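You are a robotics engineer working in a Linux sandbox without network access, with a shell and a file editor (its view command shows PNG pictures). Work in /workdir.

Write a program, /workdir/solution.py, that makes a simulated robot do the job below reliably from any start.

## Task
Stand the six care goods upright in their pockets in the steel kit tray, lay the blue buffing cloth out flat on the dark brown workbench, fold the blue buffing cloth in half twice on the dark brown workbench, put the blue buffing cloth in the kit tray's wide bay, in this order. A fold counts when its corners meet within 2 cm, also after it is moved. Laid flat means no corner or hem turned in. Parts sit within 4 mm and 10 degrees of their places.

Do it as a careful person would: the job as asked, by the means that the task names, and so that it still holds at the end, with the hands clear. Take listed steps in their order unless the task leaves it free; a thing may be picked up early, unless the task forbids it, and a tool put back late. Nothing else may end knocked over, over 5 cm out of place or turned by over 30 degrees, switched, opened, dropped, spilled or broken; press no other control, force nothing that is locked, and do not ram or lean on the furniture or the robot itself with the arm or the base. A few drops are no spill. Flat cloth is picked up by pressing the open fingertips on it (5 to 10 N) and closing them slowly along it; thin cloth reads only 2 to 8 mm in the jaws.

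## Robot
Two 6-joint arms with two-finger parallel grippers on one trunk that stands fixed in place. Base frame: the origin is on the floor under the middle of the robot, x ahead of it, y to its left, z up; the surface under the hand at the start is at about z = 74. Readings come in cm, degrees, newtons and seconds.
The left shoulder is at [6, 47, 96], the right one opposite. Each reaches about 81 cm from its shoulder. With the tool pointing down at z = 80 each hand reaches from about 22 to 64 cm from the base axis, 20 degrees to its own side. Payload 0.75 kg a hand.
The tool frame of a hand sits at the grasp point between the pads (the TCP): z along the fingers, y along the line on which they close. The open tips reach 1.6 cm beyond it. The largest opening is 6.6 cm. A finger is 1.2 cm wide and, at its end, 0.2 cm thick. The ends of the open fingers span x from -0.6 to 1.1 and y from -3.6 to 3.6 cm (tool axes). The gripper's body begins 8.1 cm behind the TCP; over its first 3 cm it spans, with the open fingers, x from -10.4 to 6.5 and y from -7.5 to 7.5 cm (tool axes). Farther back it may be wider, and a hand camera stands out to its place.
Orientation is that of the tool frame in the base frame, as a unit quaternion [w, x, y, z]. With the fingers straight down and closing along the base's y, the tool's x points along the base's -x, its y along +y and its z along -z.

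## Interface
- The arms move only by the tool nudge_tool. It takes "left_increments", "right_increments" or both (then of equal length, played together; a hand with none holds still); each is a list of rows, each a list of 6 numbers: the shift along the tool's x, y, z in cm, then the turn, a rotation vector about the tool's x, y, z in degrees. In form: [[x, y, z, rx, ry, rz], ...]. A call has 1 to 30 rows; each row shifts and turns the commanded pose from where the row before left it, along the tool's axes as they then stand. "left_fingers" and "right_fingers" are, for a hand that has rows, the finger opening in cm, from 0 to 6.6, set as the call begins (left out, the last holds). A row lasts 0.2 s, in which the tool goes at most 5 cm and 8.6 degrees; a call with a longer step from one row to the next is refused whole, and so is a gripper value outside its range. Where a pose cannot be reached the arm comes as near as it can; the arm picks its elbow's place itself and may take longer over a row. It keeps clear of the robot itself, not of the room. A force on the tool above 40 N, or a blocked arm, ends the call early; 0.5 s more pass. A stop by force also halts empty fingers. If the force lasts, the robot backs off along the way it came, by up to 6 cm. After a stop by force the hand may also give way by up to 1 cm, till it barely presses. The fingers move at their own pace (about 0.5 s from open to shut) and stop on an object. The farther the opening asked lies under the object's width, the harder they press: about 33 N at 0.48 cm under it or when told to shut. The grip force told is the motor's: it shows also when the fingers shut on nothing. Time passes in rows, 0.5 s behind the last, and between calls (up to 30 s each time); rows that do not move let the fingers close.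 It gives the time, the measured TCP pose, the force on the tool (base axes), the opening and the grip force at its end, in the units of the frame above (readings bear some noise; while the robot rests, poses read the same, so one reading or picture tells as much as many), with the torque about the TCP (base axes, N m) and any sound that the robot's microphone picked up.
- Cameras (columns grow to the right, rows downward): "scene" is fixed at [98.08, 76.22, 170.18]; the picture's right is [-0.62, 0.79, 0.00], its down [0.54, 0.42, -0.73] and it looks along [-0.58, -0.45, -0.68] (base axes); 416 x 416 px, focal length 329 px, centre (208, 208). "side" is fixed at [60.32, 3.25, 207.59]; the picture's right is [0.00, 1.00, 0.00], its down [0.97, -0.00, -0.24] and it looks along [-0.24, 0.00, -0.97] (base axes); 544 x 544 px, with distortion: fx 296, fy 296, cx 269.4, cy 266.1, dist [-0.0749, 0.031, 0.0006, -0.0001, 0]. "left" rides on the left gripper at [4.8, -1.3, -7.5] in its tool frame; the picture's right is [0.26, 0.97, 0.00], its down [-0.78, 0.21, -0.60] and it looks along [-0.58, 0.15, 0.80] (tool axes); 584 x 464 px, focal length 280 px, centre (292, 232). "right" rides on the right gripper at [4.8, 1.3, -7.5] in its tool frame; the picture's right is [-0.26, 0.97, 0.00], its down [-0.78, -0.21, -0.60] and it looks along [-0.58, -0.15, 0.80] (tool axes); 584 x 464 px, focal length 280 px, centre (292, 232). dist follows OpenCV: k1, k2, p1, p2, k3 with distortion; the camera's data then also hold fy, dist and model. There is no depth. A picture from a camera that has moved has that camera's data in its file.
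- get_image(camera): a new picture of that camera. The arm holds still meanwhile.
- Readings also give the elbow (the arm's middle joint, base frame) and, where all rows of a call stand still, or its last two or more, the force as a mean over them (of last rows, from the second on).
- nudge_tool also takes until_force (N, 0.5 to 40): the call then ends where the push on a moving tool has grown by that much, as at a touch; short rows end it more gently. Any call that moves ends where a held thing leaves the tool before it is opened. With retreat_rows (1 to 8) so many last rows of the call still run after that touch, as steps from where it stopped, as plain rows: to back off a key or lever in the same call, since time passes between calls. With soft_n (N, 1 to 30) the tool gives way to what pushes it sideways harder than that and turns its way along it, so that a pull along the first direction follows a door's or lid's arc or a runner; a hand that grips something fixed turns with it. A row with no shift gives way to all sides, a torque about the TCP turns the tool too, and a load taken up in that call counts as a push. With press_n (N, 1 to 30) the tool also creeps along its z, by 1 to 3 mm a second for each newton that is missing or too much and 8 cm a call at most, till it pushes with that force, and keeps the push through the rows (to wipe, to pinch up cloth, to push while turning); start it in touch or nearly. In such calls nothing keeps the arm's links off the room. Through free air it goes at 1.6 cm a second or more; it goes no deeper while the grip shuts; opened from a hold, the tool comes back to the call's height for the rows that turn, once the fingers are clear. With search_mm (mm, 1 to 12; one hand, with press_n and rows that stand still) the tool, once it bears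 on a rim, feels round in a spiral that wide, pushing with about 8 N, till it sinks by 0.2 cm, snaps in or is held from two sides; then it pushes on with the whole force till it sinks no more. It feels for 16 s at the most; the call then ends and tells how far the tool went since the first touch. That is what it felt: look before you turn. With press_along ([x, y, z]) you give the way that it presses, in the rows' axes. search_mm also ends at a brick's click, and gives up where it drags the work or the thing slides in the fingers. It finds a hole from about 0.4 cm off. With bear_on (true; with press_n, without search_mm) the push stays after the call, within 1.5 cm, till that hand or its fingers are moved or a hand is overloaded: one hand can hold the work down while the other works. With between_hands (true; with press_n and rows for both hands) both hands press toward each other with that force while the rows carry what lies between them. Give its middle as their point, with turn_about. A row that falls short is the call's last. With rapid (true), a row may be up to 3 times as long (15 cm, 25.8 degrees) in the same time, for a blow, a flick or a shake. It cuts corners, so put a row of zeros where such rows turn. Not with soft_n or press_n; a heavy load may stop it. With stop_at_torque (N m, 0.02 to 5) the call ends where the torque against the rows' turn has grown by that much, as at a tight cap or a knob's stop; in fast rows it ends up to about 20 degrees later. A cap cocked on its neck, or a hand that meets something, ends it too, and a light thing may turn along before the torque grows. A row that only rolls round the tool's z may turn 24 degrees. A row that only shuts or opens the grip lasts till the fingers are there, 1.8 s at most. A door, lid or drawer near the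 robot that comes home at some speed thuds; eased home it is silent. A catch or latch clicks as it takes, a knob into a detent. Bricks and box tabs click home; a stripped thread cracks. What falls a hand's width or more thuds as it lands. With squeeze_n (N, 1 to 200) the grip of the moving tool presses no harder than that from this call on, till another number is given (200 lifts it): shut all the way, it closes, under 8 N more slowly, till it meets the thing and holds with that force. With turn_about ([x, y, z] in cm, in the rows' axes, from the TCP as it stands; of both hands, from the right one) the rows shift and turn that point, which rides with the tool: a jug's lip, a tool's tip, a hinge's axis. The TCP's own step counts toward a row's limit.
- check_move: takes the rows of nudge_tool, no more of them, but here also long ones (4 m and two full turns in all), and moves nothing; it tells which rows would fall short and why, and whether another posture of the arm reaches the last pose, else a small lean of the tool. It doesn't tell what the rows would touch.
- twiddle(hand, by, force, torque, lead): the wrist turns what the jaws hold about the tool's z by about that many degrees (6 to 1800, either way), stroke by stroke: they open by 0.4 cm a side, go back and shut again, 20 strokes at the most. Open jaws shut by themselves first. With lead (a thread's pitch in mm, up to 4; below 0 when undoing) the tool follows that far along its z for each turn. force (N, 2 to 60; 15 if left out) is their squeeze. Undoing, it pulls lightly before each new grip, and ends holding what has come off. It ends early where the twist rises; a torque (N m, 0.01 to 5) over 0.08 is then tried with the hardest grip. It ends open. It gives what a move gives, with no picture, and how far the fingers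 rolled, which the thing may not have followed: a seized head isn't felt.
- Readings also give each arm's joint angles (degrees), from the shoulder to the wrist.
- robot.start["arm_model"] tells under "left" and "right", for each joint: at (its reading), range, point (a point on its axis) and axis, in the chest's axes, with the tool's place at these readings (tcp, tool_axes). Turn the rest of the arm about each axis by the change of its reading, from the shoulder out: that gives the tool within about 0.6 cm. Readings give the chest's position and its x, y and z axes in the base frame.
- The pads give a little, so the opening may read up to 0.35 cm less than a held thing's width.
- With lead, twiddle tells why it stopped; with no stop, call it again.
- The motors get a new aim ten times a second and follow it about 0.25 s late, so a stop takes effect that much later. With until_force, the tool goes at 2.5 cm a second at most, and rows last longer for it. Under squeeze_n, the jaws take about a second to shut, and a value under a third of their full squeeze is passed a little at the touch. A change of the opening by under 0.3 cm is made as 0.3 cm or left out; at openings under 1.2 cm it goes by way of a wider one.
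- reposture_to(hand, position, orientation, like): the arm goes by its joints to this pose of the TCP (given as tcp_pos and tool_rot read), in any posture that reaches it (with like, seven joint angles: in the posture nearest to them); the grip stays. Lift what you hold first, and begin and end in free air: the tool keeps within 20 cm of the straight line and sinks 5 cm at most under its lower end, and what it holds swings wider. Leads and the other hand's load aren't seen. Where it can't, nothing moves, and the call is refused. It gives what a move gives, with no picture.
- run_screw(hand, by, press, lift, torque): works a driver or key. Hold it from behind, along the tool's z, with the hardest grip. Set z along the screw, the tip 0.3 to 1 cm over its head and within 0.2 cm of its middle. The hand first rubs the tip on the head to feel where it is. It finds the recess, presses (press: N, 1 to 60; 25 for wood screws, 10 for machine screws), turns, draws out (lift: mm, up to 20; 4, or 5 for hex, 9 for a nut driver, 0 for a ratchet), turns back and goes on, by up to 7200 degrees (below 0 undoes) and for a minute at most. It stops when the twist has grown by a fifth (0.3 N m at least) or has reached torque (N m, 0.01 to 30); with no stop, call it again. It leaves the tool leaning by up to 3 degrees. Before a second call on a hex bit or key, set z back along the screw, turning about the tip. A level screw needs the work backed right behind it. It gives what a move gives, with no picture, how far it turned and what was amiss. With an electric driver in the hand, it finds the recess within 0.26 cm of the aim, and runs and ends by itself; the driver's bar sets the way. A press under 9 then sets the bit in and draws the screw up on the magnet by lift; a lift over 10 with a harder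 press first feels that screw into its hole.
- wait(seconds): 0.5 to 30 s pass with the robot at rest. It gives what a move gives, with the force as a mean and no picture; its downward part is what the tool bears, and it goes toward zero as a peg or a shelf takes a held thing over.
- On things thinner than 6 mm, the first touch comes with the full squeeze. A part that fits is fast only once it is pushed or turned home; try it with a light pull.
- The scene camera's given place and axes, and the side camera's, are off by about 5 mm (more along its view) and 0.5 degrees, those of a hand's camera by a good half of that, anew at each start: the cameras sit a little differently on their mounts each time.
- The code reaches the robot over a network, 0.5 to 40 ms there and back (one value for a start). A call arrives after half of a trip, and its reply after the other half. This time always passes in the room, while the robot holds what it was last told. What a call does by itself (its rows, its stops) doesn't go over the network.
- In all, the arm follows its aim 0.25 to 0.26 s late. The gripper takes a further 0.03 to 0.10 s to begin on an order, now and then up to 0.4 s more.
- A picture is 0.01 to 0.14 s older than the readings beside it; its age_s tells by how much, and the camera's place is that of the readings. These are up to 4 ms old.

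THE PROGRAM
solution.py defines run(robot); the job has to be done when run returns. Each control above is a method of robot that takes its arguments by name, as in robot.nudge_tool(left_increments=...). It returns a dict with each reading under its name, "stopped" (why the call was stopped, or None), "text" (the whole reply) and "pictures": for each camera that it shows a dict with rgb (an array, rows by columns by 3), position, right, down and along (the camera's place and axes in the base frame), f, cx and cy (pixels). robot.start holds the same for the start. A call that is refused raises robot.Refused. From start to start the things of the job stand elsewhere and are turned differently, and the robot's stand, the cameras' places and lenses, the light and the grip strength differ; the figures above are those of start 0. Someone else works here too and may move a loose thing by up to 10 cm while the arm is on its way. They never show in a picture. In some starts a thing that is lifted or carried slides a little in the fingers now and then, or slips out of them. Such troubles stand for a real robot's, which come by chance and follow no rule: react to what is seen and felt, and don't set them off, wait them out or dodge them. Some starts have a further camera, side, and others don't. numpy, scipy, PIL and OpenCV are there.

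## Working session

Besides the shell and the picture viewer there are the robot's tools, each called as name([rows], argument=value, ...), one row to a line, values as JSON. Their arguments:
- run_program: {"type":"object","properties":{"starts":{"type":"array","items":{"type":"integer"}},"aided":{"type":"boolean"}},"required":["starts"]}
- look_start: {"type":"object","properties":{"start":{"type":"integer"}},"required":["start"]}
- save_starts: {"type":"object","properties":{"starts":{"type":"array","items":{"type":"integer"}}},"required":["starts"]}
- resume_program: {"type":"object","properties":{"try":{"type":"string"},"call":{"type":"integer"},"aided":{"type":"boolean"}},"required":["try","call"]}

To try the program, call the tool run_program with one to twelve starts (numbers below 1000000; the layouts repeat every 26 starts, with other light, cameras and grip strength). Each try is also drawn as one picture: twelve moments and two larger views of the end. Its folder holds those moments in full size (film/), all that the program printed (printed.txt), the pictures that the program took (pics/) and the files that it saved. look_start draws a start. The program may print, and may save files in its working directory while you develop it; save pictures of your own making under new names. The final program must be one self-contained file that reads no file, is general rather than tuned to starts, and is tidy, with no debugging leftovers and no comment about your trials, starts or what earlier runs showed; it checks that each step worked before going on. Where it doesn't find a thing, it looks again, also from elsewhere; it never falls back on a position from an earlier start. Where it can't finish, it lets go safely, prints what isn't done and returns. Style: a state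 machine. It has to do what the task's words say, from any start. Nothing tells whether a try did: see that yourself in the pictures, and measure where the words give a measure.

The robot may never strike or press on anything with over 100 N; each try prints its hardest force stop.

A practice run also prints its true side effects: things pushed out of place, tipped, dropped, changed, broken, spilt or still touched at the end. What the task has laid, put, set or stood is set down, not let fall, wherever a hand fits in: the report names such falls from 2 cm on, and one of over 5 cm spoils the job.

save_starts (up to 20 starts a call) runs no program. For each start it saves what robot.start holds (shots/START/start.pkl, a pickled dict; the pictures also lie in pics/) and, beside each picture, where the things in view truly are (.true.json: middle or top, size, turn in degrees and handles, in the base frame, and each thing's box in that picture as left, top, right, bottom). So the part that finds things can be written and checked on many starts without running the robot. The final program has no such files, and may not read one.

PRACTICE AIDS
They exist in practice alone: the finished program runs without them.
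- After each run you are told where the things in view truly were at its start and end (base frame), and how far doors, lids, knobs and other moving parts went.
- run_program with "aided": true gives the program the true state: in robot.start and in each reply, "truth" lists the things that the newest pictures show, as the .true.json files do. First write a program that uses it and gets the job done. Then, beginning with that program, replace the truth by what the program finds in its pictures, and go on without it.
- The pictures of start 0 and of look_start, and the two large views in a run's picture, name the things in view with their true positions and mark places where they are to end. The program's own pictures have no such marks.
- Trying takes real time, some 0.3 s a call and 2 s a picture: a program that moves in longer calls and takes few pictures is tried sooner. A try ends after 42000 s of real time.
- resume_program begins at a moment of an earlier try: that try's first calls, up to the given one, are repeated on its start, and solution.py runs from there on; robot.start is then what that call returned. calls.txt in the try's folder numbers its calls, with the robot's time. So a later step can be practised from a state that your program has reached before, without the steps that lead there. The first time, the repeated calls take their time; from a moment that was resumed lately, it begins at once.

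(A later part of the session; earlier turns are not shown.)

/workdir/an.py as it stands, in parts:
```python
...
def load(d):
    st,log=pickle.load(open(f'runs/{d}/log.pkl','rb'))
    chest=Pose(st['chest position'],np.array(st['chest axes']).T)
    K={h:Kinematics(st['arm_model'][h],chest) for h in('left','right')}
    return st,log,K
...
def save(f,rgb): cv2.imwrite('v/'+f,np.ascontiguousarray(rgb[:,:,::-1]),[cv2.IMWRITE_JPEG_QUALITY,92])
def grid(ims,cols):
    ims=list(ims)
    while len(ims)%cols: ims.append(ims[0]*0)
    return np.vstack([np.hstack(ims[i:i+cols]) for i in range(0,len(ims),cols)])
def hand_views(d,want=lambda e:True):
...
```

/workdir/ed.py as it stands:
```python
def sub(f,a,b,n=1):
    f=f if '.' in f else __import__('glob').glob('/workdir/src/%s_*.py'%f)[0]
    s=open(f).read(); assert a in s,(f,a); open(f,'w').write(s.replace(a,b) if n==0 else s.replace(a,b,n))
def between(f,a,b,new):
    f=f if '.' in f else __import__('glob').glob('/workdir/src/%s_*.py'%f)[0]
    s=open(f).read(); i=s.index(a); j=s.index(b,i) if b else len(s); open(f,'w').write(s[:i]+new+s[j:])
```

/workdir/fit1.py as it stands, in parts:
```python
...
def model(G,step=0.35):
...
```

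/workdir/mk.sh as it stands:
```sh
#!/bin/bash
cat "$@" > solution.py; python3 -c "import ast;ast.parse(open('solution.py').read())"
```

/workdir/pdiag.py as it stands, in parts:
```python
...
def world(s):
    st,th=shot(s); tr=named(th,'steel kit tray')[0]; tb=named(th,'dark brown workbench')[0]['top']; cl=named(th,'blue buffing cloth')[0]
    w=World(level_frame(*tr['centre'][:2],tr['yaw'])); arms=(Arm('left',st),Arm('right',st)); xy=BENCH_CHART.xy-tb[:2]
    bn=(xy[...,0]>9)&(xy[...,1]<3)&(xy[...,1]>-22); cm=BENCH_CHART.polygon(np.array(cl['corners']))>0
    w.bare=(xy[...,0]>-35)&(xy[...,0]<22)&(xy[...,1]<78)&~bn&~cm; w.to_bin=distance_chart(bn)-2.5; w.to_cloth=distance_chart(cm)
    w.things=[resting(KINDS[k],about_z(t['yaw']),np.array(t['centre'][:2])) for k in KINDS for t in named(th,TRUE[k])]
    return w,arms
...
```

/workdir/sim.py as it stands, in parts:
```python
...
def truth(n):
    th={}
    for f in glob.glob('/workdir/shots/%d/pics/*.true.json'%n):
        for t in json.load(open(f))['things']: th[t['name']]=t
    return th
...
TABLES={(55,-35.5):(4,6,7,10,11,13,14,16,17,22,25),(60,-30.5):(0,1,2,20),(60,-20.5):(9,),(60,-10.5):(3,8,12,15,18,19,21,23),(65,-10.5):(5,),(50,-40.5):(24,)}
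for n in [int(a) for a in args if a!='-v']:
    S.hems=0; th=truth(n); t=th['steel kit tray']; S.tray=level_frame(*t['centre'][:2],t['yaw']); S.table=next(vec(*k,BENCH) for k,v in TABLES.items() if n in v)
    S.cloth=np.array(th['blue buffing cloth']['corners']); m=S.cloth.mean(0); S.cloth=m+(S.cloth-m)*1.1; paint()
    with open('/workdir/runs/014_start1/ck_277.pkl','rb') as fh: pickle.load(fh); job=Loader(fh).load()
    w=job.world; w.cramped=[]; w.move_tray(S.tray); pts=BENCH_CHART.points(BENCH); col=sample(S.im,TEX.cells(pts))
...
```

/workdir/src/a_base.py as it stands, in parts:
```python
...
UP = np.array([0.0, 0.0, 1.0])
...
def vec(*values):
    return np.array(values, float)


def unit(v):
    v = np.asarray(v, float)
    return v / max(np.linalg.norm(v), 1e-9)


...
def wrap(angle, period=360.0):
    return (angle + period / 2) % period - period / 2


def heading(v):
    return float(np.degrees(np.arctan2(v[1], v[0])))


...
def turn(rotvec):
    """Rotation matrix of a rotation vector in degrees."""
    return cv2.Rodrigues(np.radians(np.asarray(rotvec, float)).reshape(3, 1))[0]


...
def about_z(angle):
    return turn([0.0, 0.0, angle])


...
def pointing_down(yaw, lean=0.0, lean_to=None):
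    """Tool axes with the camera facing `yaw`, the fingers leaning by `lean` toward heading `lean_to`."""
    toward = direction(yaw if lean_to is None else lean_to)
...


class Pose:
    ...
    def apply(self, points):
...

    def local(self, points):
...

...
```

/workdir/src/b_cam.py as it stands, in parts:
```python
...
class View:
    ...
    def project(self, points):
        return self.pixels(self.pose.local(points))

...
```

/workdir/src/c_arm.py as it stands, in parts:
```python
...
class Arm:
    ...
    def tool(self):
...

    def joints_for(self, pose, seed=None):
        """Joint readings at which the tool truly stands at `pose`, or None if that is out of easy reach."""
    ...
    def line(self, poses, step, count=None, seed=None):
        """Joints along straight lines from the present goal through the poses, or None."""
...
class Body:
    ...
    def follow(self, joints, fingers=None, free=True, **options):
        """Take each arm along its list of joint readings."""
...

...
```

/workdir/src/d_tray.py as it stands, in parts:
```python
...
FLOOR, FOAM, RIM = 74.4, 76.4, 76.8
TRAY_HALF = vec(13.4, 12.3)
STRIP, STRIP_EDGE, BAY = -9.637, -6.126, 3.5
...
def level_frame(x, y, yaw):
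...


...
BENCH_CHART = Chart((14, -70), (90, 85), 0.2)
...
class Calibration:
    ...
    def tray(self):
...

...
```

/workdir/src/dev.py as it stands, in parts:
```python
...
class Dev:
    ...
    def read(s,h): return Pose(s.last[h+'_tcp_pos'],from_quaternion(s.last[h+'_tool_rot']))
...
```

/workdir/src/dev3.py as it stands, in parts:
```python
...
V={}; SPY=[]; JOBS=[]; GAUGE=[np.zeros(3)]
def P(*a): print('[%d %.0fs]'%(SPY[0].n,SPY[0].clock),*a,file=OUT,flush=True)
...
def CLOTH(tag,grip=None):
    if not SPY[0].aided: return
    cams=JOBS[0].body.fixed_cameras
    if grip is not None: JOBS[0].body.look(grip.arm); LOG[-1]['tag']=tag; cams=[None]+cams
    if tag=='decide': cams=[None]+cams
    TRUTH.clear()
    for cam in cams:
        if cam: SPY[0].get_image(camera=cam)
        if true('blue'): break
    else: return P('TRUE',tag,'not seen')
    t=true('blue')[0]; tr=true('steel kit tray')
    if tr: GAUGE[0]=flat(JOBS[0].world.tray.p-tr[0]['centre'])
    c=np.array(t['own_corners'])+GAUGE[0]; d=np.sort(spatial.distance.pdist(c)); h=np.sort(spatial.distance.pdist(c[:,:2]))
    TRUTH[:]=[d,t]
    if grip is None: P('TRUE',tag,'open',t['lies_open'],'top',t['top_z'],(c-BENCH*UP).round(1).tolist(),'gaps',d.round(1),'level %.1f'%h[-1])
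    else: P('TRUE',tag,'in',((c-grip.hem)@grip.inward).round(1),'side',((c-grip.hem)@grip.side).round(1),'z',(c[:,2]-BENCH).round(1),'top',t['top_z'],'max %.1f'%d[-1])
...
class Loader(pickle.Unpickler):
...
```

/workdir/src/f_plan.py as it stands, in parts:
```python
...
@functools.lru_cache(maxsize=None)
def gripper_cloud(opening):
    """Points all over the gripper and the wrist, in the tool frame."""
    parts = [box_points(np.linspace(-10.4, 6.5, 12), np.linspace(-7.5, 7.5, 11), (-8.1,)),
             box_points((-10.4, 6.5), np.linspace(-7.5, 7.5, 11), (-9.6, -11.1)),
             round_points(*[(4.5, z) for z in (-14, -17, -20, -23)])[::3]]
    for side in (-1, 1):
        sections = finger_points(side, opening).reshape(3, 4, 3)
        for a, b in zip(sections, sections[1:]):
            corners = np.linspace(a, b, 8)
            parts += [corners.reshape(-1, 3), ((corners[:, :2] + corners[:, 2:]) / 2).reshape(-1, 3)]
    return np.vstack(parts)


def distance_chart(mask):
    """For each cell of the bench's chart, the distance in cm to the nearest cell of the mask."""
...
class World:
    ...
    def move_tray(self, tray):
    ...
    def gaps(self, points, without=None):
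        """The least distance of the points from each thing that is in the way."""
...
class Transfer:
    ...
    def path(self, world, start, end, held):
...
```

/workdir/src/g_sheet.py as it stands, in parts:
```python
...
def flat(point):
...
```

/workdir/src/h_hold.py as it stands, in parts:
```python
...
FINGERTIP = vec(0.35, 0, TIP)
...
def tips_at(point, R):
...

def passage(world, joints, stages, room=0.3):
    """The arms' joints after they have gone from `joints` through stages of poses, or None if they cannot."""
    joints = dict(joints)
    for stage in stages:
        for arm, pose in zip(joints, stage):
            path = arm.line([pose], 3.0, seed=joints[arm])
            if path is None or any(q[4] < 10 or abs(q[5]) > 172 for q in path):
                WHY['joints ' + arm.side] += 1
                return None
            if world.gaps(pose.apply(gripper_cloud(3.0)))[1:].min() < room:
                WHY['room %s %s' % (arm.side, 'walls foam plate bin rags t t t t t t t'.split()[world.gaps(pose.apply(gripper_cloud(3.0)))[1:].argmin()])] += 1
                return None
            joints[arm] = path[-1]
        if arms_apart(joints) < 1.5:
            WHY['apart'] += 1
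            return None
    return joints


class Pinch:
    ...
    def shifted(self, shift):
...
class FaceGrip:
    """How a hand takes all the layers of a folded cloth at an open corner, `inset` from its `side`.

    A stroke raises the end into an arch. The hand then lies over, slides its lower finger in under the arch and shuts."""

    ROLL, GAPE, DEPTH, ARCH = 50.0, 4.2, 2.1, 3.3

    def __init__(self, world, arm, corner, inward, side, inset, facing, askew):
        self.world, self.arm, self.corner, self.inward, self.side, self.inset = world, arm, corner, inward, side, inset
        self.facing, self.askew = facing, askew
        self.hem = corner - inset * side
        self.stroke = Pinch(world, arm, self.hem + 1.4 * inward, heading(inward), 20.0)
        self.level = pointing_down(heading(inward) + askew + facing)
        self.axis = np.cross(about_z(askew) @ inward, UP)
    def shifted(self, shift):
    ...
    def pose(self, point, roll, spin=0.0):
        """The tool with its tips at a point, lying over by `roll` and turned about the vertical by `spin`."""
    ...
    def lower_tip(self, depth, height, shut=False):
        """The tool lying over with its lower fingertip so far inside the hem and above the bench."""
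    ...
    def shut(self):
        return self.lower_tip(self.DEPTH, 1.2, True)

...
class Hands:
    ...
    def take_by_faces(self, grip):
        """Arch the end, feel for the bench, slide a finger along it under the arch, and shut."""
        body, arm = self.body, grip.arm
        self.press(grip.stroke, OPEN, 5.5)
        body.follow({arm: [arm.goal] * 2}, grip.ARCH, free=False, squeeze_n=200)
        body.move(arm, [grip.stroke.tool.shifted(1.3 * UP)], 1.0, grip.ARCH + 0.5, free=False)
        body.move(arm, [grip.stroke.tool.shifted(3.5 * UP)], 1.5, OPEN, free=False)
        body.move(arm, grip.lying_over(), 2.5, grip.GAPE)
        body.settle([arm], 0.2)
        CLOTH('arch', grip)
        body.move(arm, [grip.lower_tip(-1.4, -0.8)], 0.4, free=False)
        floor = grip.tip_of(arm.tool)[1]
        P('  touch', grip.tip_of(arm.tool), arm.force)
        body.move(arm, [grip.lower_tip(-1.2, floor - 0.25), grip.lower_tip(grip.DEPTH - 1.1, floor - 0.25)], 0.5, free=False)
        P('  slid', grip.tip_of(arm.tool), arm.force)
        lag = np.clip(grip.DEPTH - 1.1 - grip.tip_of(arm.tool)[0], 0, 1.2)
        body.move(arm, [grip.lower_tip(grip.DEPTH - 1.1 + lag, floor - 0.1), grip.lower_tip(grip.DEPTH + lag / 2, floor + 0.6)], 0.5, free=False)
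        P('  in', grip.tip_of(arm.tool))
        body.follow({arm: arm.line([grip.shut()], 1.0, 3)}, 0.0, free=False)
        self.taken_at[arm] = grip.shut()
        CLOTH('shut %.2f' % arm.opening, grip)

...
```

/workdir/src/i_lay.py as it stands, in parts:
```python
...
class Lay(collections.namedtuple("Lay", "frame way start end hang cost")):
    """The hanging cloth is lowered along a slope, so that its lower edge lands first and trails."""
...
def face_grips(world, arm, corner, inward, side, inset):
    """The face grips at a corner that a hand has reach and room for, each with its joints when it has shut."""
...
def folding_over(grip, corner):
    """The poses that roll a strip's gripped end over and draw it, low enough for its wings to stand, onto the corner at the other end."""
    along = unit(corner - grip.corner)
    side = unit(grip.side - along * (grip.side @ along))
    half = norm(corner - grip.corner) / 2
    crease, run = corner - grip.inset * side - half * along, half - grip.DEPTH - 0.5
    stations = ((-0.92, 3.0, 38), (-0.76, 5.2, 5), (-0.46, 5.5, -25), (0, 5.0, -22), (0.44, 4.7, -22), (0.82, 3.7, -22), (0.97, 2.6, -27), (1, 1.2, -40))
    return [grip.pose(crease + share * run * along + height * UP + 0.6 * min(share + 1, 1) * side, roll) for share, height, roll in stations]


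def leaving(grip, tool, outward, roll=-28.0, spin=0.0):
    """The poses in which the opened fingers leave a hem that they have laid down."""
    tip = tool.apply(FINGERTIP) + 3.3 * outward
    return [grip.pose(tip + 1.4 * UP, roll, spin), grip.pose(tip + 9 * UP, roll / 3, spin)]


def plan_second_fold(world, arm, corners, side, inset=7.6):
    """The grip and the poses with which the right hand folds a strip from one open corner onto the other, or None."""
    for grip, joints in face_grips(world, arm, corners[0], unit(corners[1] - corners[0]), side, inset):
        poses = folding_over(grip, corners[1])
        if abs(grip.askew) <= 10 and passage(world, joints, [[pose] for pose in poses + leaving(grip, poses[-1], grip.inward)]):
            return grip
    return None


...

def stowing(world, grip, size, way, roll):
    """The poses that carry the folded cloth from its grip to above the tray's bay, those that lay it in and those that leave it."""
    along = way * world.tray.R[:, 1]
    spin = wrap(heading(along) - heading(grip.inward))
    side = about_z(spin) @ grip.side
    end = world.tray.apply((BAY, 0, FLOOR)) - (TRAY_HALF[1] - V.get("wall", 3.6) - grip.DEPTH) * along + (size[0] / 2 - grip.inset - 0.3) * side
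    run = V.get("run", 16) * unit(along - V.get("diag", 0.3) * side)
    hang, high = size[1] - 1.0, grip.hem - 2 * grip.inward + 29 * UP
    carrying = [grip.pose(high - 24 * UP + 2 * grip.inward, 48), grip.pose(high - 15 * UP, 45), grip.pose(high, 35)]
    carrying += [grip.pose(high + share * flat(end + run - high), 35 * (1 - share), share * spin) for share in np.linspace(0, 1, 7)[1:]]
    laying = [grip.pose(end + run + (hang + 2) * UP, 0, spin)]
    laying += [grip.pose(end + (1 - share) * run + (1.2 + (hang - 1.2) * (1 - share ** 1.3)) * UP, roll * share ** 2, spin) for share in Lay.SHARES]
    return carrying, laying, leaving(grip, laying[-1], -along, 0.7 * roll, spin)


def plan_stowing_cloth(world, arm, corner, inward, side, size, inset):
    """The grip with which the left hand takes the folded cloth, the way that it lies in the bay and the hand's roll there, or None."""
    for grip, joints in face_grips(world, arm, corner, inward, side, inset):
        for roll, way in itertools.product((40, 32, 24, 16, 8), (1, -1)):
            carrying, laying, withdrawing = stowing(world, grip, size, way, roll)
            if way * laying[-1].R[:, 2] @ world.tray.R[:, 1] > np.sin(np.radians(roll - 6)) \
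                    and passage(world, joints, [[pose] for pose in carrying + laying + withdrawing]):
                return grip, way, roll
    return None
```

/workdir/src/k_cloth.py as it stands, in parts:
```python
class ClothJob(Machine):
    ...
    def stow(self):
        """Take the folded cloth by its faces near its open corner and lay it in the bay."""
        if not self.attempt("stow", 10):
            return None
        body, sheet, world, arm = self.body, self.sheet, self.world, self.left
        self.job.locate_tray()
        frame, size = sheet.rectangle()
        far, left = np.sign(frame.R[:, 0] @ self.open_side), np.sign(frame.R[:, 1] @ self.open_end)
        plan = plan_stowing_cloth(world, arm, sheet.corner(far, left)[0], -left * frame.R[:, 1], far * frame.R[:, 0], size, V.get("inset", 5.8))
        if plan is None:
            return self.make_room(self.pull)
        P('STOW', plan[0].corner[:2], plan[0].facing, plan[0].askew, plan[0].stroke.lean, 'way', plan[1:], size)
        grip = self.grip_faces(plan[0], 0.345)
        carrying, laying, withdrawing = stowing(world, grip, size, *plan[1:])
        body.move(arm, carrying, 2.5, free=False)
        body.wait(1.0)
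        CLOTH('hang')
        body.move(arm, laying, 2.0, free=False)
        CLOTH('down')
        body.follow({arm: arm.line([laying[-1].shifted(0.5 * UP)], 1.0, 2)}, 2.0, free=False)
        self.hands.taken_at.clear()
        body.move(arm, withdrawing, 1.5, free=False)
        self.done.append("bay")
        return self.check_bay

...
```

```bash
cd /workdir && python3 wv.py 135; grep -E "STOW|FOLD2|TRUE dec" runs/135_start9/out.txt | cut -c1-220
```

```text
135 VARIANT x=0
 shut 0.24 in [39.3 38.4 -0.8 -0. ] side [7.2 7.2 6.8 5. ] z [0.1 0.3 0.8 0.6] top 76.5 max 40.2
 free in [39.4 38.8 39.6 38. ] side [7.3 7.4 7.8 6.4] z [0.1 0.2 0.5 0.6] top 76.0 max 2.1
  shape [15.61 20.52] [12.25 0.64]
  shape [15.61 20.52] [0.12 0.64]
 shut 0.40 in [ 0. 0.3 -0.1 0.9] side [4.8 5.3 5.7 4.4] z [1.7 1.4 2.7 1.9] top 77.0 max 1.8
 hang open 0.07 top 105.8 gaps [0.6 1.6 1.7 1.7 1.9 1.9] level 1.7
 down open 0.23 top 78.6 gaps [1.1 1.5 1.7 1.7 2.1 3. ] level 1.6
 FINAL open 0.25 top 77.5 gaps [1.4 1.6 1.7 2.5 2.8 2.9] level 2.8
[290 546s] FOLD2 [ 45.07 -44.38] [41.08 -4.44] -90 0 0.0
[317 586s] TRUE decide open 0.27 top 76.0 [[41.0, -4.7, 0.1], [41.2, -5.3, 0.2], [41.5, -4.5, 0.5], [40.3, -6.2, 0.6]] gaps [0.6 0.7 0.9 1.3 1.7 2.1] level 2.1
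[320 594s] STOW [41.8  -4.52] 90 0 13.0 way (-1, 16) [15.61 20.52]
```

View /workdir/v/a.jpg

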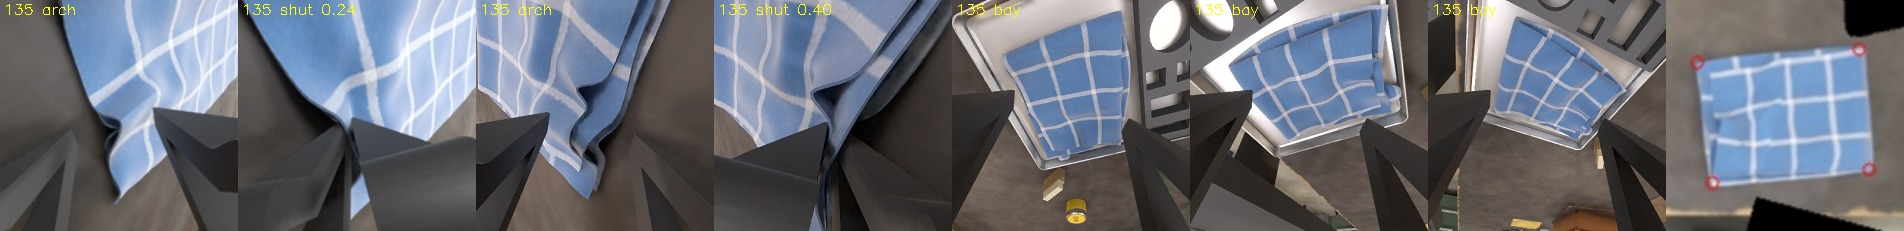

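```bash
cd /workdir && cat > bay.py <<'EOF'
exec(open('an.py').read())
ims=[]
for r in sys.argv[1:]:
    d=os.path.basename(glob.glob('runs/%s_start*'%r)[0]); L,vs=hand_views(d,lambda e:e.get('tag')=='bay')
    for v in vs[-3:]:
        im=(255*(v.rgb/255.)**0.9).astype(np.uint8); t=[t for t in v.e['truth'] if 'blue' in t['name']][0]
        c=v.project(np.array(t['centre'])); ims.append(cv2.resize(cv2.getRectSubPix(im,(300,300),tuple(map(float,c))),None,fx=1.6,fy=1.6,interpolation=cv2.INTER_CUBIC))
save('a.jpg',grid(ims,3))
EOF
python3 bay.py 135; grep -E "TRUE (hang|down|FINAL)" runs/135_start9/out.txt | cut -c1-200
```

```text
[343 627s] TRUE hang open 0.07 top 105.8 [[30.4, 24.7, 31.0], [30.5, 24.3, 30.6], [29.1, 24.0, 31.8], [29.1, 25.3, 30.4]] gaps [0.6 1.6 1.7 1.7 1.9 1.9] level 1.7
[345 632s] TRUE down open 0.23 top 78.6 [[46.9, 20.2, 2.1], [46.6, 19.3, 2.7], [45.8, 19.0, 4.6], [45.9, 20.3, 3.5]] gaps [1.1 1.5 1.7 1.7 2.1 3. ] level 1.6
[350 638s] TRUE FINAL open 0.25 top 77.5 [[49.7, 20.8, 1.5], [47.5, 19.2, 0.5], [48.1, 18.9, 1.9], [47.0, 20.1, 1.4]] gaps [1.4 1.6 1.7 2.5 2.8 2.9] level 2.8
```

View /workdir/v/a.jpg

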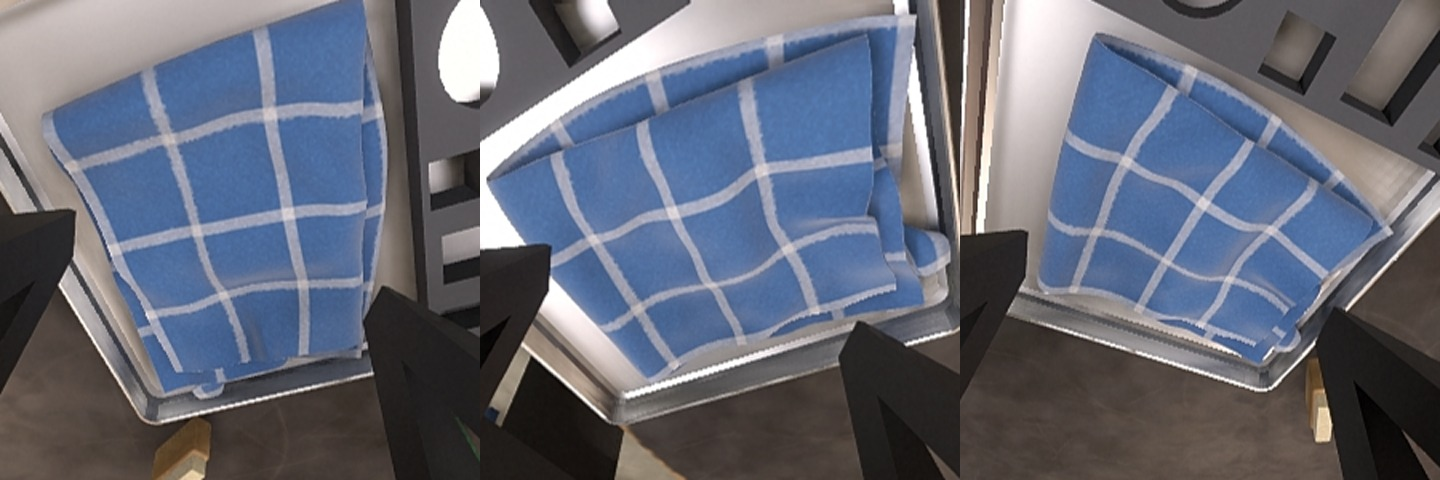

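```bash
cd /workdir && grep -n "def finger_points" -B12 -A14 src/*.py | cut -c1-170; timeout 550 python3 -u sim.py 9 | grep -E "^==|STOW|why" | tail -3 | cut -c1-250; sed -n 1,130p src/c_arm.py
```

```text
src/c_arm.py-5-class Trouble(Exception):
src/c_arm.py-6-    """A step did not go as planned; the job looks again and decides anew."""
src/c_arm.py-7-
src/c_arm.py-8-
src/c_arm.py-9-class Slip(Trouble):
src/c_arm.py-10-    """A call ended early: what was held left the hand, or the hand met something."""
src/c_arm.py-11-
src/c_arm.py-12-
src/c_arm.py-13-def box_points(xs, ys, zs):
src/c_arm.py-14-    return np.array([(x, y, z) for x in xs for y in ys for z in zs], float)
src/c_arm.py-15-
src/c_arm.py-16-
src/c_arm.py:17:def finger_points(side, opening):
src/c_arm.py-18-    """Corners of one finger in the tool frame."""
src/c_arm.py-19-    sections = ((TIP, -0.25, 0.95, 0.0, 0.2), (-3.1, -1.85, 1.9, 0.3, 2.2), (-5.9, -2.8, 2.7, 0.3, 2.4))
src/c_arm.py-20-    return np.vstack([box_points((x0, x1), (side * (opening / 2 + y0), side * (opening / 2 + y1)), (z,))
src/c_arm.py-21-                      for z, x0, x1, y0, y1 in sections])
src/c_arm.py-22-
src/c_arm.py-23-
src/c_arm.py-24-GRIPPER = np.vstack([finger_points(-1, OPEN), finger_points(1, OPEN),
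src/c_arm.py-25-                     box_points((-10.4, 6.5), (-7.5, 7.5), (-8.1, -11.1))])
src/c_arm.py-26-
src/c_arm.py-27-
src/c_arm.py-28-def finger_edges(opening):
src/c_arm.py-29-    """Points on the fingertips' outline as the hand's camera sees it: points, tangents, outward directions."""
src/c_arm.py-30-    rows = []
src/c_arm.py-31-    for side in (-1, 1):
  why {'room right bin': 1}
STOW [42.8 -4. ] 90 0 12.0 way (-1, 16) [14.6 19.4]
  why {'joints left': 4, 'room left walls': 3}


# ---------------------------------------------------------------- arms

class Trouble(Exception):
    """A step did not go as planned; the job looks again and decides anew."""


class Slip(Trouble):
    """A call ended early: what was held left the hand, or the hand met something."""


def box_points(xs, ys, zs):
    return np.array([(x, y, z) for x in xs for y in ys for z in zs], float)


def finger_points(side, opening):
    """Corners of one finger in the tool frame."""
    sections = ((TIP, -0.25, 0.95, 0.0, 0.2), (-3.1, -1.85, 1.9, 0.3, 2.2), (-5.9, -2.8, 2.7, 0.3, 2.4))
    return np.vstack([box_points((x0, x1), (side * (opening / 2 + y0), side * (opening / 2 + y1)), (z,))
                      for z, x0, x1, y0, y1 in sections])


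GRIPPER = np.vstack([finger_points(-1, OPEN), finger_points(1, OPEN),
                     box_points((-10.4, 6.5), (-7.5, 7.5), (-8.1, -11.1))])


def finger_edges(opening):
    """Points on the fingertips' outline as the hand's camera sees it: points, tangents, outward directions."""
    rows = []
    for side in (-1, 1):
        y = opening / 2 + 0.013
        for start, along, length, outward in (
                (vec(0.855, side * y, TIP), vec(-1, 0, 0), 1.015, vec(0, -side, 0)),
                (vec(-0.16, side * y, TIP), vec(-0.341, side * 0.089, -1), 4.5, vec(0, -side, 0)),
                (vec(0.855, side * (y + 0.153), TIP), vec(0.202, side * 0.427, -1), 3.5, vec(1, 0, 0))):
            rows += [(start + along * length * share, unit(along), outward) for share in np.linspace(0.15, 0.85, 14)]
    return [np.array(column) for column in zip(*rows)]


class Arm:
    """One arm: where it is read, where it truly is, and what to command to bring it somewhere.

    `errors` are the calibrated faults of the chain from the base to the camera: six joint offsets,
    the last link's shift and turn, and the base's shift and tilt."""

    ERROR_SPREAD = vec(1.2, 0.8, 0.5, 3, 3, 3, 0.3, 0.3, 0.4, 0.35, 0.35, 0.35, 0.9, 0.9, 0.4, 0.7, 0.7)
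    JOINT_MARGIN = vec(5, 0.7, 5, 5, 5, 5)
    JOINT_PLAY = vec(0.08, 0.08, 0.08, 0.2, 0.25, 0.3)

    def __init__(self, side, start):
        self.side = side
        self.sign = 1 if side == "left" else -1
        chest = Pose(start["chest position"], Rotation.from_matrix(np.array(start["chest axes"]).T).as_matrix())
        self.model = Kinematics(start["arm_model"][side], chest)
        self.shoulder = self.model.shoulder
        self.note(start)
        self.given_mount = self.read.inverse() @ View(start["pictures"][side]).pose
        self.mount = self.given_mount
        self.errors = np.zeros(len(self.ERROR_SPREAD))
        self.command, self.aim, self.goal = self.read, self.q.copy(), self.q.copy()
        self.drift = np.zeros(6)
        self.give = np.column_stack([(0, 0.16, 0.19, 0.5, 0.5, 0), (0.24, 0.55, 0.45, 0.17, 0.15, 0.23)])
        self.give_doubt = [np.diag(vec(sag, 0.15) ** 2) for sag in (0.01, 0.04, 0.04, 0.3, 0.3, 0.01)]

    def note(self, reply):
        self.read = Pose(reply[self.side + "_tcp_pos"], from_quaternion(reply[self.side + "_tool_rot"]))
        joints = np.array(reply[self.side + "_joint angles"])[self.model.used]
        finer = self.model.inverse(self.read, joints)
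        self.q = finer if finer is not None and np.abs(finer - joints).max() < 0.5 else joints
        self.force = np.array(reply[self.side + "_wrist_force"], float)
        self.opening = reply[self.side + "_opening"]
        self.grip = reply[self.side + "_gripper_force"]

    # true poses

    def base_fault(self, errors):
        tilt = turn([errors[15], errors[16], 0.0])
        return Pose(errors[12:15] + self.shoulder - tilt @ self.shoulder, tilt)

    def camera_at(self, q, errors=None):
        """The camera's true pose at joint readings q, and its twist for a unit of each error."""
        errors = self.errors if errors is None else errors
        tool, points, axes = self.model.chain(q + errors[:6])
        camera = tool @ self.given_mount.moved(errors[6:12])
        spin = lambda axes, about: np.vstack([np.radians(np.cross(axes, camera.p - about)).T, axes.T])
        slide = lambda axes: np.vstack([axes.T, np.zeros((3, 3))])
        slope = np.hstack([spin(axes, points), slide(tool.R.T), spin(tool.R.T, camera.p),
                           slide(np.eye(3)), spin(np.eye(3)[:2], self.shoulder)])
        return self.base_fault(errors) @ camera, slope

    def last_link(self):
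        return self.given_mount.moved(self.errors[6:12]) @ self.mount.inverse()

    def tool_at(self, q):
        return self.base_fault(self.errors) @ self.model.forward(q + self.errors[:6]) @ self.last_link()

    @property
    def tool(self):
        return self.tool_at(self.q)

    def joints_for(self, pose, seed=None):
        """Joint readings at which the tool truly stands at `pose`, or None if that is out of easy reach."""
        plain = self.base_fault(self.errors).inverse() @ pose @ self.last_link().inverse()
        q = self.model.solve(plain, (self.goal if seed is None else seed) + self.errors[:6])
        if q is None:
            return None
        q = q - self.errors[:6]
        low, high = self.model.limits.T + np.outer((1, -1), self.JOINT_MARGIN)
        easy = (q > low).all() and (q < high).all() and q[2] > 18 and q[4] > 8 and abs(q[3]) < 110
        return q if easy else None

    def viewpoints(self, point, distances, clear=85.0):
        """Joints at which the camera looks at a point from behind the fingers, the nearest and steepest first."""
        outward = heading(point - self.shoulder)
        for distance, yaw, lean in itertools.product(distances, (0, -50, 50, -100, 100), (0, 12, 24, -15)):
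            R = pointing_down(outward + yaw, lean)
            tool = Pose(point - R @ self.mount.apply(distance * unit((0, -0.28, 1))), R)
            q = self.joints_for(tool, np.zeros(6))
            if q is not None and tool.apply(GRIPPER)[:, 2].min() > clear and tool.p[0] > 22:
                yield q

    # sag and friction

    def loads(self, q):
        """Rough gravity torque on each joint."""
        tool, points, axes = self.model.chain(q)
        masses = ((0.8, (points[1] + points[2]) / 2, 1), (0.6, (points[2] + points[4]) / 2, 2),
                  (0.9, points[4] + (tool.p - points[4]) * 0.42 - tool.R[:, 0], 5))
        torque = np.zeros(6)
```

```bash
cd /workdir && cat > st.py <<'EOF'
src=open('/workdir/sim.py').read(); exec(src[:src.index('for n in [int(a)')])
with open('/workdir/runs/014_start1/ck_277.pkl','rb') as fh: pickle.load(fh); job=Loader(fh).load()
w=job.world; arm=job.body.arms[0]; print(arm.model.limits.round().tolist()); w.to_bin=w.to_cloth=distance_chart(np.zeros(BENCH_CHART.shape,bool))
for n in range(26):
    t=truth(n)['steel kit tray']; w.move_tray(level_frame(*t['centre'][:2],t['yaw'])); out=[]
    for way in (1,-1):
      along=way*w.tray.R[:,1]
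      for facing in (90,-90):
        best=None
        for roll in (48,40,32,24,16):
            end=w.tray.apply((BAY,0,FLOOR))-(TRAY_HALF[1]-3.6-2.1)*along+1.7*np.cross(along,UP)*-1+1.0*UP
            R=turn(roll*np.cross(along,UP))@pointing_down(heading(along)+facing); pose=tips_at(end,R); q=arm.joints_for(pose,np.zeros(6))
            if q is not None and w.gaps(pose.apply(gripper_cloud(2.0)))[1:].min()>0.3: best=(roll,int(q[3]),int(q[4]),int(q[5])); break
        out.append('%4d/%3d %-20s'%(round(heading(along)),facing,best))
    print(n,w.tray.p[:2].round(),*out)
EOF
python3 st.py | sed 's/, /,/g'
```

```text
[[-175.0,175.0],[-104.0,70.0],[2.0,178.0],[-175.0,175.0],[-105.0,126.0],[-175.0,175.0]]
0 [38. 28.]    1/ 90 (24,-73,18,-151)     1/-90 (24,-69,20,26)    -179/ 90 (32,12,91,-67)    -179/-90 (32,12,90,111)   
1 [37. 32.]   -1/ 90 None                   -1/-90 (16,-46,14,-6)     179/ 90 (32,9,87,-72)      179/-90 (32,9,87,106)    
2 [40. 24.]  -90/ 90 (32,56,37,-42)     -90/-90 (32,58,36,135)      90/ 90 (32,-19,78,-118)    90/-90 (32,-19,79,60)   
3 [42. 50.]  -93/ 90 (32,28,60,-55)     -93/-90 (32,28,60,123)      87/ 90 (32,-41,47,-124)    87/-90 (32,-41,48,53)   
4 [36. 27.]  -99/ 90 (32,49,41,-49)     -99/-90 (32,51,40,128)      81/ 90 None                   81/-90 (32,-23,68,60)   
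5 [44. 53.]   -3/ 90 (16,26,8,46)        -3/-90 None                  177/ 90 (32,-2,94,-93)     177/-90 (32,-2,94,85)    
6 [32. 26.]    2/ 90 None                    2/-90 None                 -178/ 90 (32,14,82,-64)    -178/-90 (32,14,82,114)   
7 [35. 28.]   -2/ 90 None                   -2/-90 None                  178/ 90 (32,12,86,-68)     178/-90 (32,12,86,110)   
8 [38. 48.]    1/ 90 None                    1/-90 None                 -179/ 90 (32,1,83,-86)     -179/-90 (32,1,83,93)     
9 [38. 31.]    0/ 90 (24,-82,16,-145)     0/-90 (24,-78,17,31)    -180/ 90 (32,10,89,-70)    -180/-90 (32,10,89,108)   
10 [34. 24.]    4/ 90 None                    4/-90 None                 -176/ 90 (32,15,85,-62)    -176/-90 (32,15,84,116)   
11 [35. 27.]  179/ 90 (32,9,83,-74)      179/-90 (32,9,83,105)       -1/ 90 None                   -1/-90 None                
12 [43. 54.]  -92/ 90 (32,26,64,-54)     -92/-90 (32,26,63,123)      88/ 90 (32,-45,45,-127)    88/-90 (32,-44,46,51)   
13 [33. 28.]   -2/ 90 None                   -2/-90 None                  178/ 90 (32,12,82,-69)     178/-90 (32,12,81,109)   
14 [36. 25.]  164/ 90 (32,4,90,-80)      164/-90 (32,4,90,98)       -16/ 90 None                  -16/-90 None                
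15 [38. 46.]  -10/ 90 None                  -10/-90 None                  170/ 90 (32,0,82,-89)      170/-90 (32,0,82,89)     
16 [35. 28.]   -4/ 90 None                   -4/-90 None                  176/ 90 (32,11,87,-69)     176/-90 (32,11,86,109)   
17 [36. 14.] -179/ 90 (32,15,96,-59)    -179/-90 (32,15,94,119)       1/ 90 None                    1/-90 (16,-32,27,-5)   
18 [40. 41.]    4/ 90 (16,-46,8,157)       4/-90 (16,-46,9,-20)    -176/ 90 (32,6,89,-78)     -176/-90 (32,6,89,101)    
19 [40. 52.]   -3/ 90 None                   -3/-90 None                  177/ 90 (32,-2,86,-92)     177/-90 (32,-2,87,86)    
20 [38. 33.]    0/ 90 None                    0/-90 (24,-89,15,38)    -180/ 90 (32,9,88,-73)     -180/-90 (32,9,88,105)    
21 [38. 46.]   -2/ 90 None                   -2/-90 None                  178/ 90 (32,1,83,-86)      178/-90 (32,1,82,92)     
22 [33. 28.]   -4/ 90 None                   -4/-90 None                  176/ 90 (32,11,83,-69)     176/-90 (32,11,82,109)   
23 [40. 43.]    1/ 90 None                    1/-90 None                 -179/ 90 (32,4,87,-82)     -179/-90 (32,4,87,96)     
24 [33. 21.] -176/ 90 (32,14,80,-66)    -176/-90 (32,14,79,112)       4/ 90 None                    4/-90 None                
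25 [35. 23.]   97/ 90 (32,-17,85,-116)    97/-90 (32,-17,86,62)     -83/ 90 (32,62,33,-40)     -83/-90 (32,64,32,137)   
```

```bash
cd /workdir && cat > /tmp/e.py <<'EOF'
from ed import *
between('i',"def leaving(","def plan_second_fold",'''def leaving(grip, tool, outward, roll=-40.0, spin=0.0):
    """The poses in which the opened fingers leave a hem that they have laid down."""
    tip = tool.apply(FINGERTIP) + 3.3 * outward
    return [grip.pose(tip + 1.6 * UP, 0.7 * roll, spin), grip.pose(tip + 9 * UP, 0.25 * roll, spin)]


''')
between('i',"def stowing(",None,'''def stowing(world, grip, size, way, roll):
    """The poses that carry the folded cloth from its grip to above the tray's bay, those that lay it in and those that leave it.

    With a roll below zero the cloth comes to lie on its other face."""
    along = way * world.tray.R[:, 1]
    spin = wrap(heading(roll * along) - heading(grip.inward))
    side = about_z(spin) @ grip.side
    end = world.tray.apply((BAY, 0, FLOOR)) - (TRAY_HALF[1] - V.get("wall", 3.6) - grip.DEPTH) * along + (size[0] / 2 - grip.inset - 0.3) * side
    run = V.get("run", 19) * unit(along - V.get("diag", 0.2) * side)
    hang, high = size[1] - 1.0, grip.hem - 2 * grip.inward + 29 * UP
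    carrying = [grip.pose(high - 24 * UP + 2 * grip.inward, 48), grip.pose(high - 15 * UP, 45), grip.pose(high, 35)]
    carrying += [grip.pose(high + share * flat(end + run - high), 35 * (1 - share), share * spin) for share in np.linspace(0, 1, 7)[1:]]
    laying = [grip.pose(end + run + (hang + 2) * UP, 0, spin)]
    laying += [grip.pose(end + (1 - share) * run + (1.1 + (hang - 1.1) * (1 - share ** 1.3)) * UP, roll * share, spin) for share in Lay.SHARES]
    return carrying, laying, leaving(grip, laying[-1], -along, roll, spin)


def plan_stowing_cloth(world, arm, corner, inward, side, size, inset):
    """The grip with which the left hand takes the folded cloth, the way that it lies in the bay and the hand's roll there, or None."""
    for grip, joints in face_grips(world, arm, corner, inward, side, inset):
        for roll, way in itertools.product(V.get("face", -1) * vec(38, 31, 24, 16), (1, -1)):
            carrying, laying, withdrawing = stowing(world, grip, size, way, roll)
            if way * laying[-1].R[:, 2] @ world.tray.R[:, 1] > np.sin(np.radians(abs(roll) - 6)) \\
                    and passage(world, joints, [[pose] for pose in carrying + laying + withdrawing], 0.15, 1.4):
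                return grip, way, roll
    return None
''')
sub('h',"def passage(world, joints, stages, room=0.3):","def passage(world, joints, stages, room=0.3, opening=3.0):")
sub('h',"gripper_cloud(3.0)","gripper_cloud(opening)",0)
sub('k',"body.follow({arm: arm.line([laying[-1].shifted(0.5 * UP)], 1.0, 2)}, 2.0, free=False)","body.follow({arm: arm.line([laying[-1].shifted(0.3 * UP)], 1.0, 2)}, 1.5, free=False)")
EOF
python3 /tmp/e.py && ./mk.sh src/[a-k]_*.py src/dev3.py;  (timeout 550 python3 -u sim.py 9 3 4 | grep -E "^==|STOW|Error|TROUBLE" | cut -c1-130 > /tmp/s1 &  timeout 550 python3 -u sim.py 1 2 13| grep -E "^==|STOW|Error|TROUBLE" | cut -c1-130 > /tmp/s2; wait); cat /tmp/s1 /tmp/s2; printf "face=-1\nface=1" > variants.txt
```

```text
== layout 9 tray [37.7 30.6] -90 table [ 60.  -20.5]
STOW [42.8 -4. ] 90 0 12.0 way (-1, -38.0) [14.6 19.4]
== layout 3 tray [41.6 50.3] 177 table [ 60.  -10.5]
STOW [40.82 -0.36] 90 0 1.0 way (-1, -38.0) [14.89 19.68]
== layout 4 tray [36.5 26.9] 171 table [ 55.  -35.5]
STOW [40.83 -4.93] 90 0 13.0 way (-1, -38.0) [14.89 19.66]
== layout 1 tray [37.1 32. ] -91 table [ 60.  -30.5]
STOW [41.68 -4.37] 90 0 14.0 way (-1, -38.0) [14.79 19.88]
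TROUBLE stow the left hand cannot go there
STOW [41.66 -4.34] 90 0 14.0 way (-1, -38.0) [14.82 19.83]
TROUBLE stow the left hand cannot go there
STOW [41.66 -4.34] 90 0 14.0 way (-1, -38.0) [14.82 19.83]
TROUBLE stow the left hand cannot go there
STOW [41.66 -4.34] 90 0 14.0 way (-1, -38.0) [14.82 19.83]
TROUBLE stow the left hand cannot go there
STOW [41.66 -4.34] 90 0 14.0 way (-1, -38.0) [14.82 19.83]
TROUBLE stow the left hand cannot go there
== layout 2 tray [40.  24.1] -180 table [ 60.  -30.5]
STOW [41.64 -5.95] 90 0 18.0 way (-1, -38.0) [14.76 19.67]
== layout 13 tray [32.7 28.5] -92 table [ 55.  -35.5]
STOW [40.83 -4.93] 90 0 13.0 way (-1, -38.0) [14.89 19.66]
```

resume_program(try="125_start9", call=290, aided=true)

```text
start 9: the program ran to its end; ended at 649 s after 66 calls; force stops 0; side effects: none; picture: runs/136_start9/film.png
truly, at the start (base frame, cm): steel kit tray middle [37.7, 30.6, 75.4], turned -90.0 degrees; polish bottle middle [58.1, 51.8, 78.4], turned -51.0 degrees; wax jar middle [66.2, 19.2, 76.0], turned 170.0 degrees; buffing bar middle [59.6, 37.8, 77.1], turned -96.0 degrees; buffing bar middle [75.8, 47.4, 77.1], turned 123.0 degrees; scouring block middle [58.9, 43.6, 76.3], turned 135.0 degrees; hand brush middle [54.4, 17.9, 76.5], turned -58.0 degrees; blue buffing cloth middle [44.3, -0.5, 76.3], its own corners [[46.8, -5.8, 74.1], [55.5, -4.8, 74.1], [48.4, -5.9, 78.7], [31.8, 4.2, 74.1]], 21% lying open; dark brown workbench top [60.0, -20.5, 74.0], turned -90.0 degrees; kit tray's wide bay top [37.7, 27.1, 74.4], turned -90.0 degrees; sleeve nut middle [88.9, 34.0, 93.5], turned -90.0 degrees; washer middle [89.9, 34.0, 93.0], turned -90.0 degrees
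truly, at the end (base frame, cm): steel kit tray middle [37.7, 30.6, 75.4], turned -90.0 degrees; polish bottle middle [58.1, 51.8, 78.4], turned -51.0 degrees; wax jar middle [66.2, 19.2, 76.0], turned 170.0 degrees; buffing bar middle [59.6, 37.8, 77.1], turned -96.0 degrees; buffing bar middle [75.8, 47.4, 77.1], turned 123.0 degrees; scouring block middle [58.9, 43.6, 76.3], turned 135.0 degrees; hand brush middle [54.4, 17.9, 76.5], turned -58.0 degrees; blue buffing cloth middle [38.3, 26.6, 75.3], its own corners [[44.5, 32.9, 77.2], [46.2, 33.2, 77.1], [47.7, 33.8, 74.5], [46.0, 32.8, 75.1]], 25% lying open; dark brown workbench top [60.0, -20.5, 74.0], turned -90.0 degrees; kit tray's wide bay top [37.7, 27.1, 74.4], turned -90.0 degrees
```

```bash
cd /workdir && python3 wv.py 136; grep -E "STOW|TRUE (hang|down|FINAL)|why" runs/136_start9/out.txt | cut -c1-200; python3 bay.py 136
```

```text
136 VARIANT face=-1
 shut 0.22 in [39.4 38.5 -0.8 0.1] side [7.1 7.1 7. 5. ] z [0.1 0.3 1.4 0.8] top 77.0 max 40.2
 free in [39.5 38.8 39.9 38.1] side [7.2 7.5 7.7 6. ] z [0.1 0.2 0.6 0.7] top 76.3 max 2.5
  shape [15.45 20.8 ] [12.27 0.57]
  shape [15.45 20.8 ] [0.31 0.57]
 shut 0.36 in [-0.2 0.1 -0.7 0.7] side [3.3 4.8 5.1 4. ] z [0.1 0.5 2.3 1.5] top 77.4 max 2.8
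 hang open 0.08 top 106.0 gaps [1.2 1.5 1.9 1.9 2.3 3.4] level 1.9
 down open 0.22 top 79.6 gaps [0.9 1.3 1.4 1.9 2.6 2.9] level 2.9
 FINAL open 0.25 top 78.5 gaps [1.7 2. 2.1 2.6 3.1 4.3] level 3.3
[319 593s] STOW [41.64 -4.17] 90 0 12.0 way (-1, -38.0) [15.45 20.8 ]
[342 626s] TRUE hang open 0.08 top 106.0 [[23.9, 28.9, 29.2], [24.0, 29.2, 30.4], [25.6, 29.7, 32.0], [25.4, 28.7, 30.4]] gaps [1.2 1.5 1.9 1.9 2.3 3.4] level 1.9
[344 630s] TRUE down open 0.22 top 79.6 [[44.9, 31.8, 3.6], [45.0, 32.7, 3.8], [47.5, 33.0, 3.2], [45.8, 32.2, 2.7]] gaps [0.9 1.3 1.4 1.9 2.6 2.9] level 2.9
[346 634s]   why {'room left plate': 1}
[349 638s] TRUE FINAL open 0.25 top 78.5 [[44.7, 32.5, 3.2], [46.4, 32.8, 3.1], [47.9, 33.4, 0.5], [46.2, 32.4, 1.1]] gaps [1.7 2.  2.1 2.6 3.1 4.3] level 3.3
```

View /workdir/v/a.jpg

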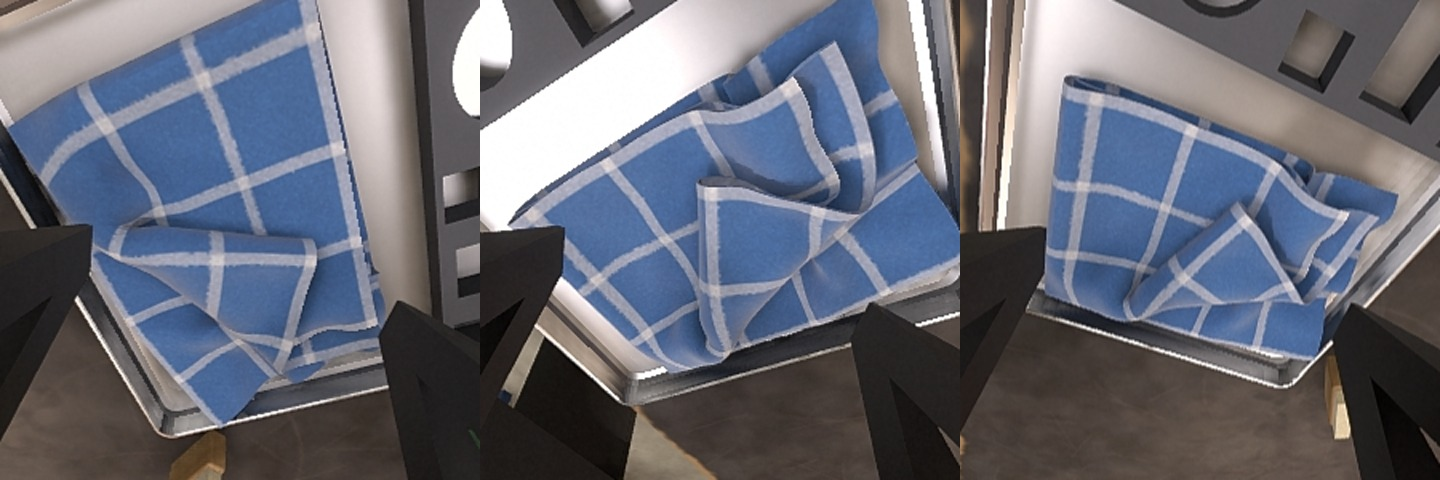

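```bash
cd /workdir && cat > /tmp/e.py <<'EOF'
from ed import *
sub('h',"ROLL, GAPE, DEPTH, ARCH = 50.0, 4.2, 2.1, 3.3","ROLL, GAPE, DEPTH, ARCH, ON, LIFT = 50.0, 4.2, 2.1, 3.3, 0.6, 2.6")
sub('h',"return self.lower_tip(self.DEPTH, 1.2, True)","return self.lower_tip(self.DEPTH + self.ON, self.LIFT, True)")
sub('h',"""        body.follow({arm: arm.line([grip.shut()], 1.0, 3)}, 0.0, free=False)
""","""        body.follow({arm: arm.line([grip.lower_tip(grip.DEPTH + grip.ON, grip.LIFT - 0.3)], 1.0, 3)}, free=False)
        body.follow({arm: arm.line([grip.shut()], 1.0, 3)}, 0.0, free=False)
""")
sub('i',"((-0.92, 3.0, 38), ","((-0.9, 3.6, 38), ")
between('i',"def stowing(",None,'''def stowing(world, grip, size, way, roll):
    """The poses that carry the folded cloth from its grip to above the tray's bay, those that lay it in and those that leave it."""
    along = way * world.tray.R[:, 1]
    spin = wrap(heading(along) - heading(grip.inward))
    side = about_z(spin) @ grip.side
    end = world.tray.apply((BAY, 0, FLOOR)) - (TRAY_HALF[1] - V.get("wall", 3.3) - grip.DEPTH) * along + (size[0] / 2 - grip.inset - 0.3) * side
    drag, least = V.get("drag", 3.0), V.get("least", 12)
    run = V.get("run", 17.5) * unit(along - V.get("diag", 0.2) * side)
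    hang, high, low = size[1] - 0.5, grip.hem - 2 * grip.inward + 29 * UP, end + drag * along
    carrying = [grip.pose(high - 23 * UP + 3 * grip.inward, 45), grip.pose(high - 15 * UP, 30), grip.pose(high, least)]
    carrying += [grip.pose(high + share * flat(low + run - high), least, share * spin) for share in np.linspace(0, 1, 7)[1:]]
    laying = [grip.pose(low + run + (hang + 3) * UP, least, spin)]
    laying += [grip.pose(low + (1 - share) * run + (2.0 + hang * (1 - share ** 1.2)) * UP, least + (roll - least) * share, spin) for share in Lay.SHARES]
    laying += [grip.pose(end + 1.3 * UP, roll, spin)]
    return carrying, laying, leaving(grip, laying[-1], -along, roll, spin)


def plan_stowing_cloth(world, arm, corner, inward, side, size, inset):
    """The grip with which the left hand takes the folded cloth, the way that it lies in the bay and the hand's roll there, or None."""
    for grip, joints in face_grips(world, arm, corner, inward, side, inset):
        for roll, way in itertools.product((38, 31, 24, 16), (1, -1)):
            carrying, laying, withdrawing = stowing(world, grip, size, way, roll)
            if way * laying[-1].R[:, 2] @ world.tray.R[:, 1] > np.sin(np.radians(roll - 6)) \\
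                    and passage(world, joints, [[pose] for pose in carrying + laying + withdrawing], 0.15, 1.4):
                return grip, way, roll
    return None
''')
sub('dev3.py'.join(['src/','']),"    if grip is None: P(","    if tag in('down','FINAL','hang'):\n        l=JOBS[0].world.tray.local(c); P('TRUE',tag,'x',(l[:,0]-BAY).round(1),'y',l[:,1].round(1),'z',(c[:,2]-FLOOR).round(1),'top',t['top_z'],'max %.1f'%d[-1])\n    elif grip is None: P(")
EOF
python3 /tmp/e.py && ./mk.sh src/[a-k]_*.py src/dev3.py; timeout 550 python3 -u sim.py 9 | grep -E "^==|STOW|Error|TROUBLE" | cut -c1-130;  printf "x=0" > variants.txt
```

```text
== layout 9 tray [37.7 30.6] -90 table [ 60.  -20.5]
STOW [42.8 -4. ] 90 0 12.0 way (-1, 38) [14.6 19.4]
```

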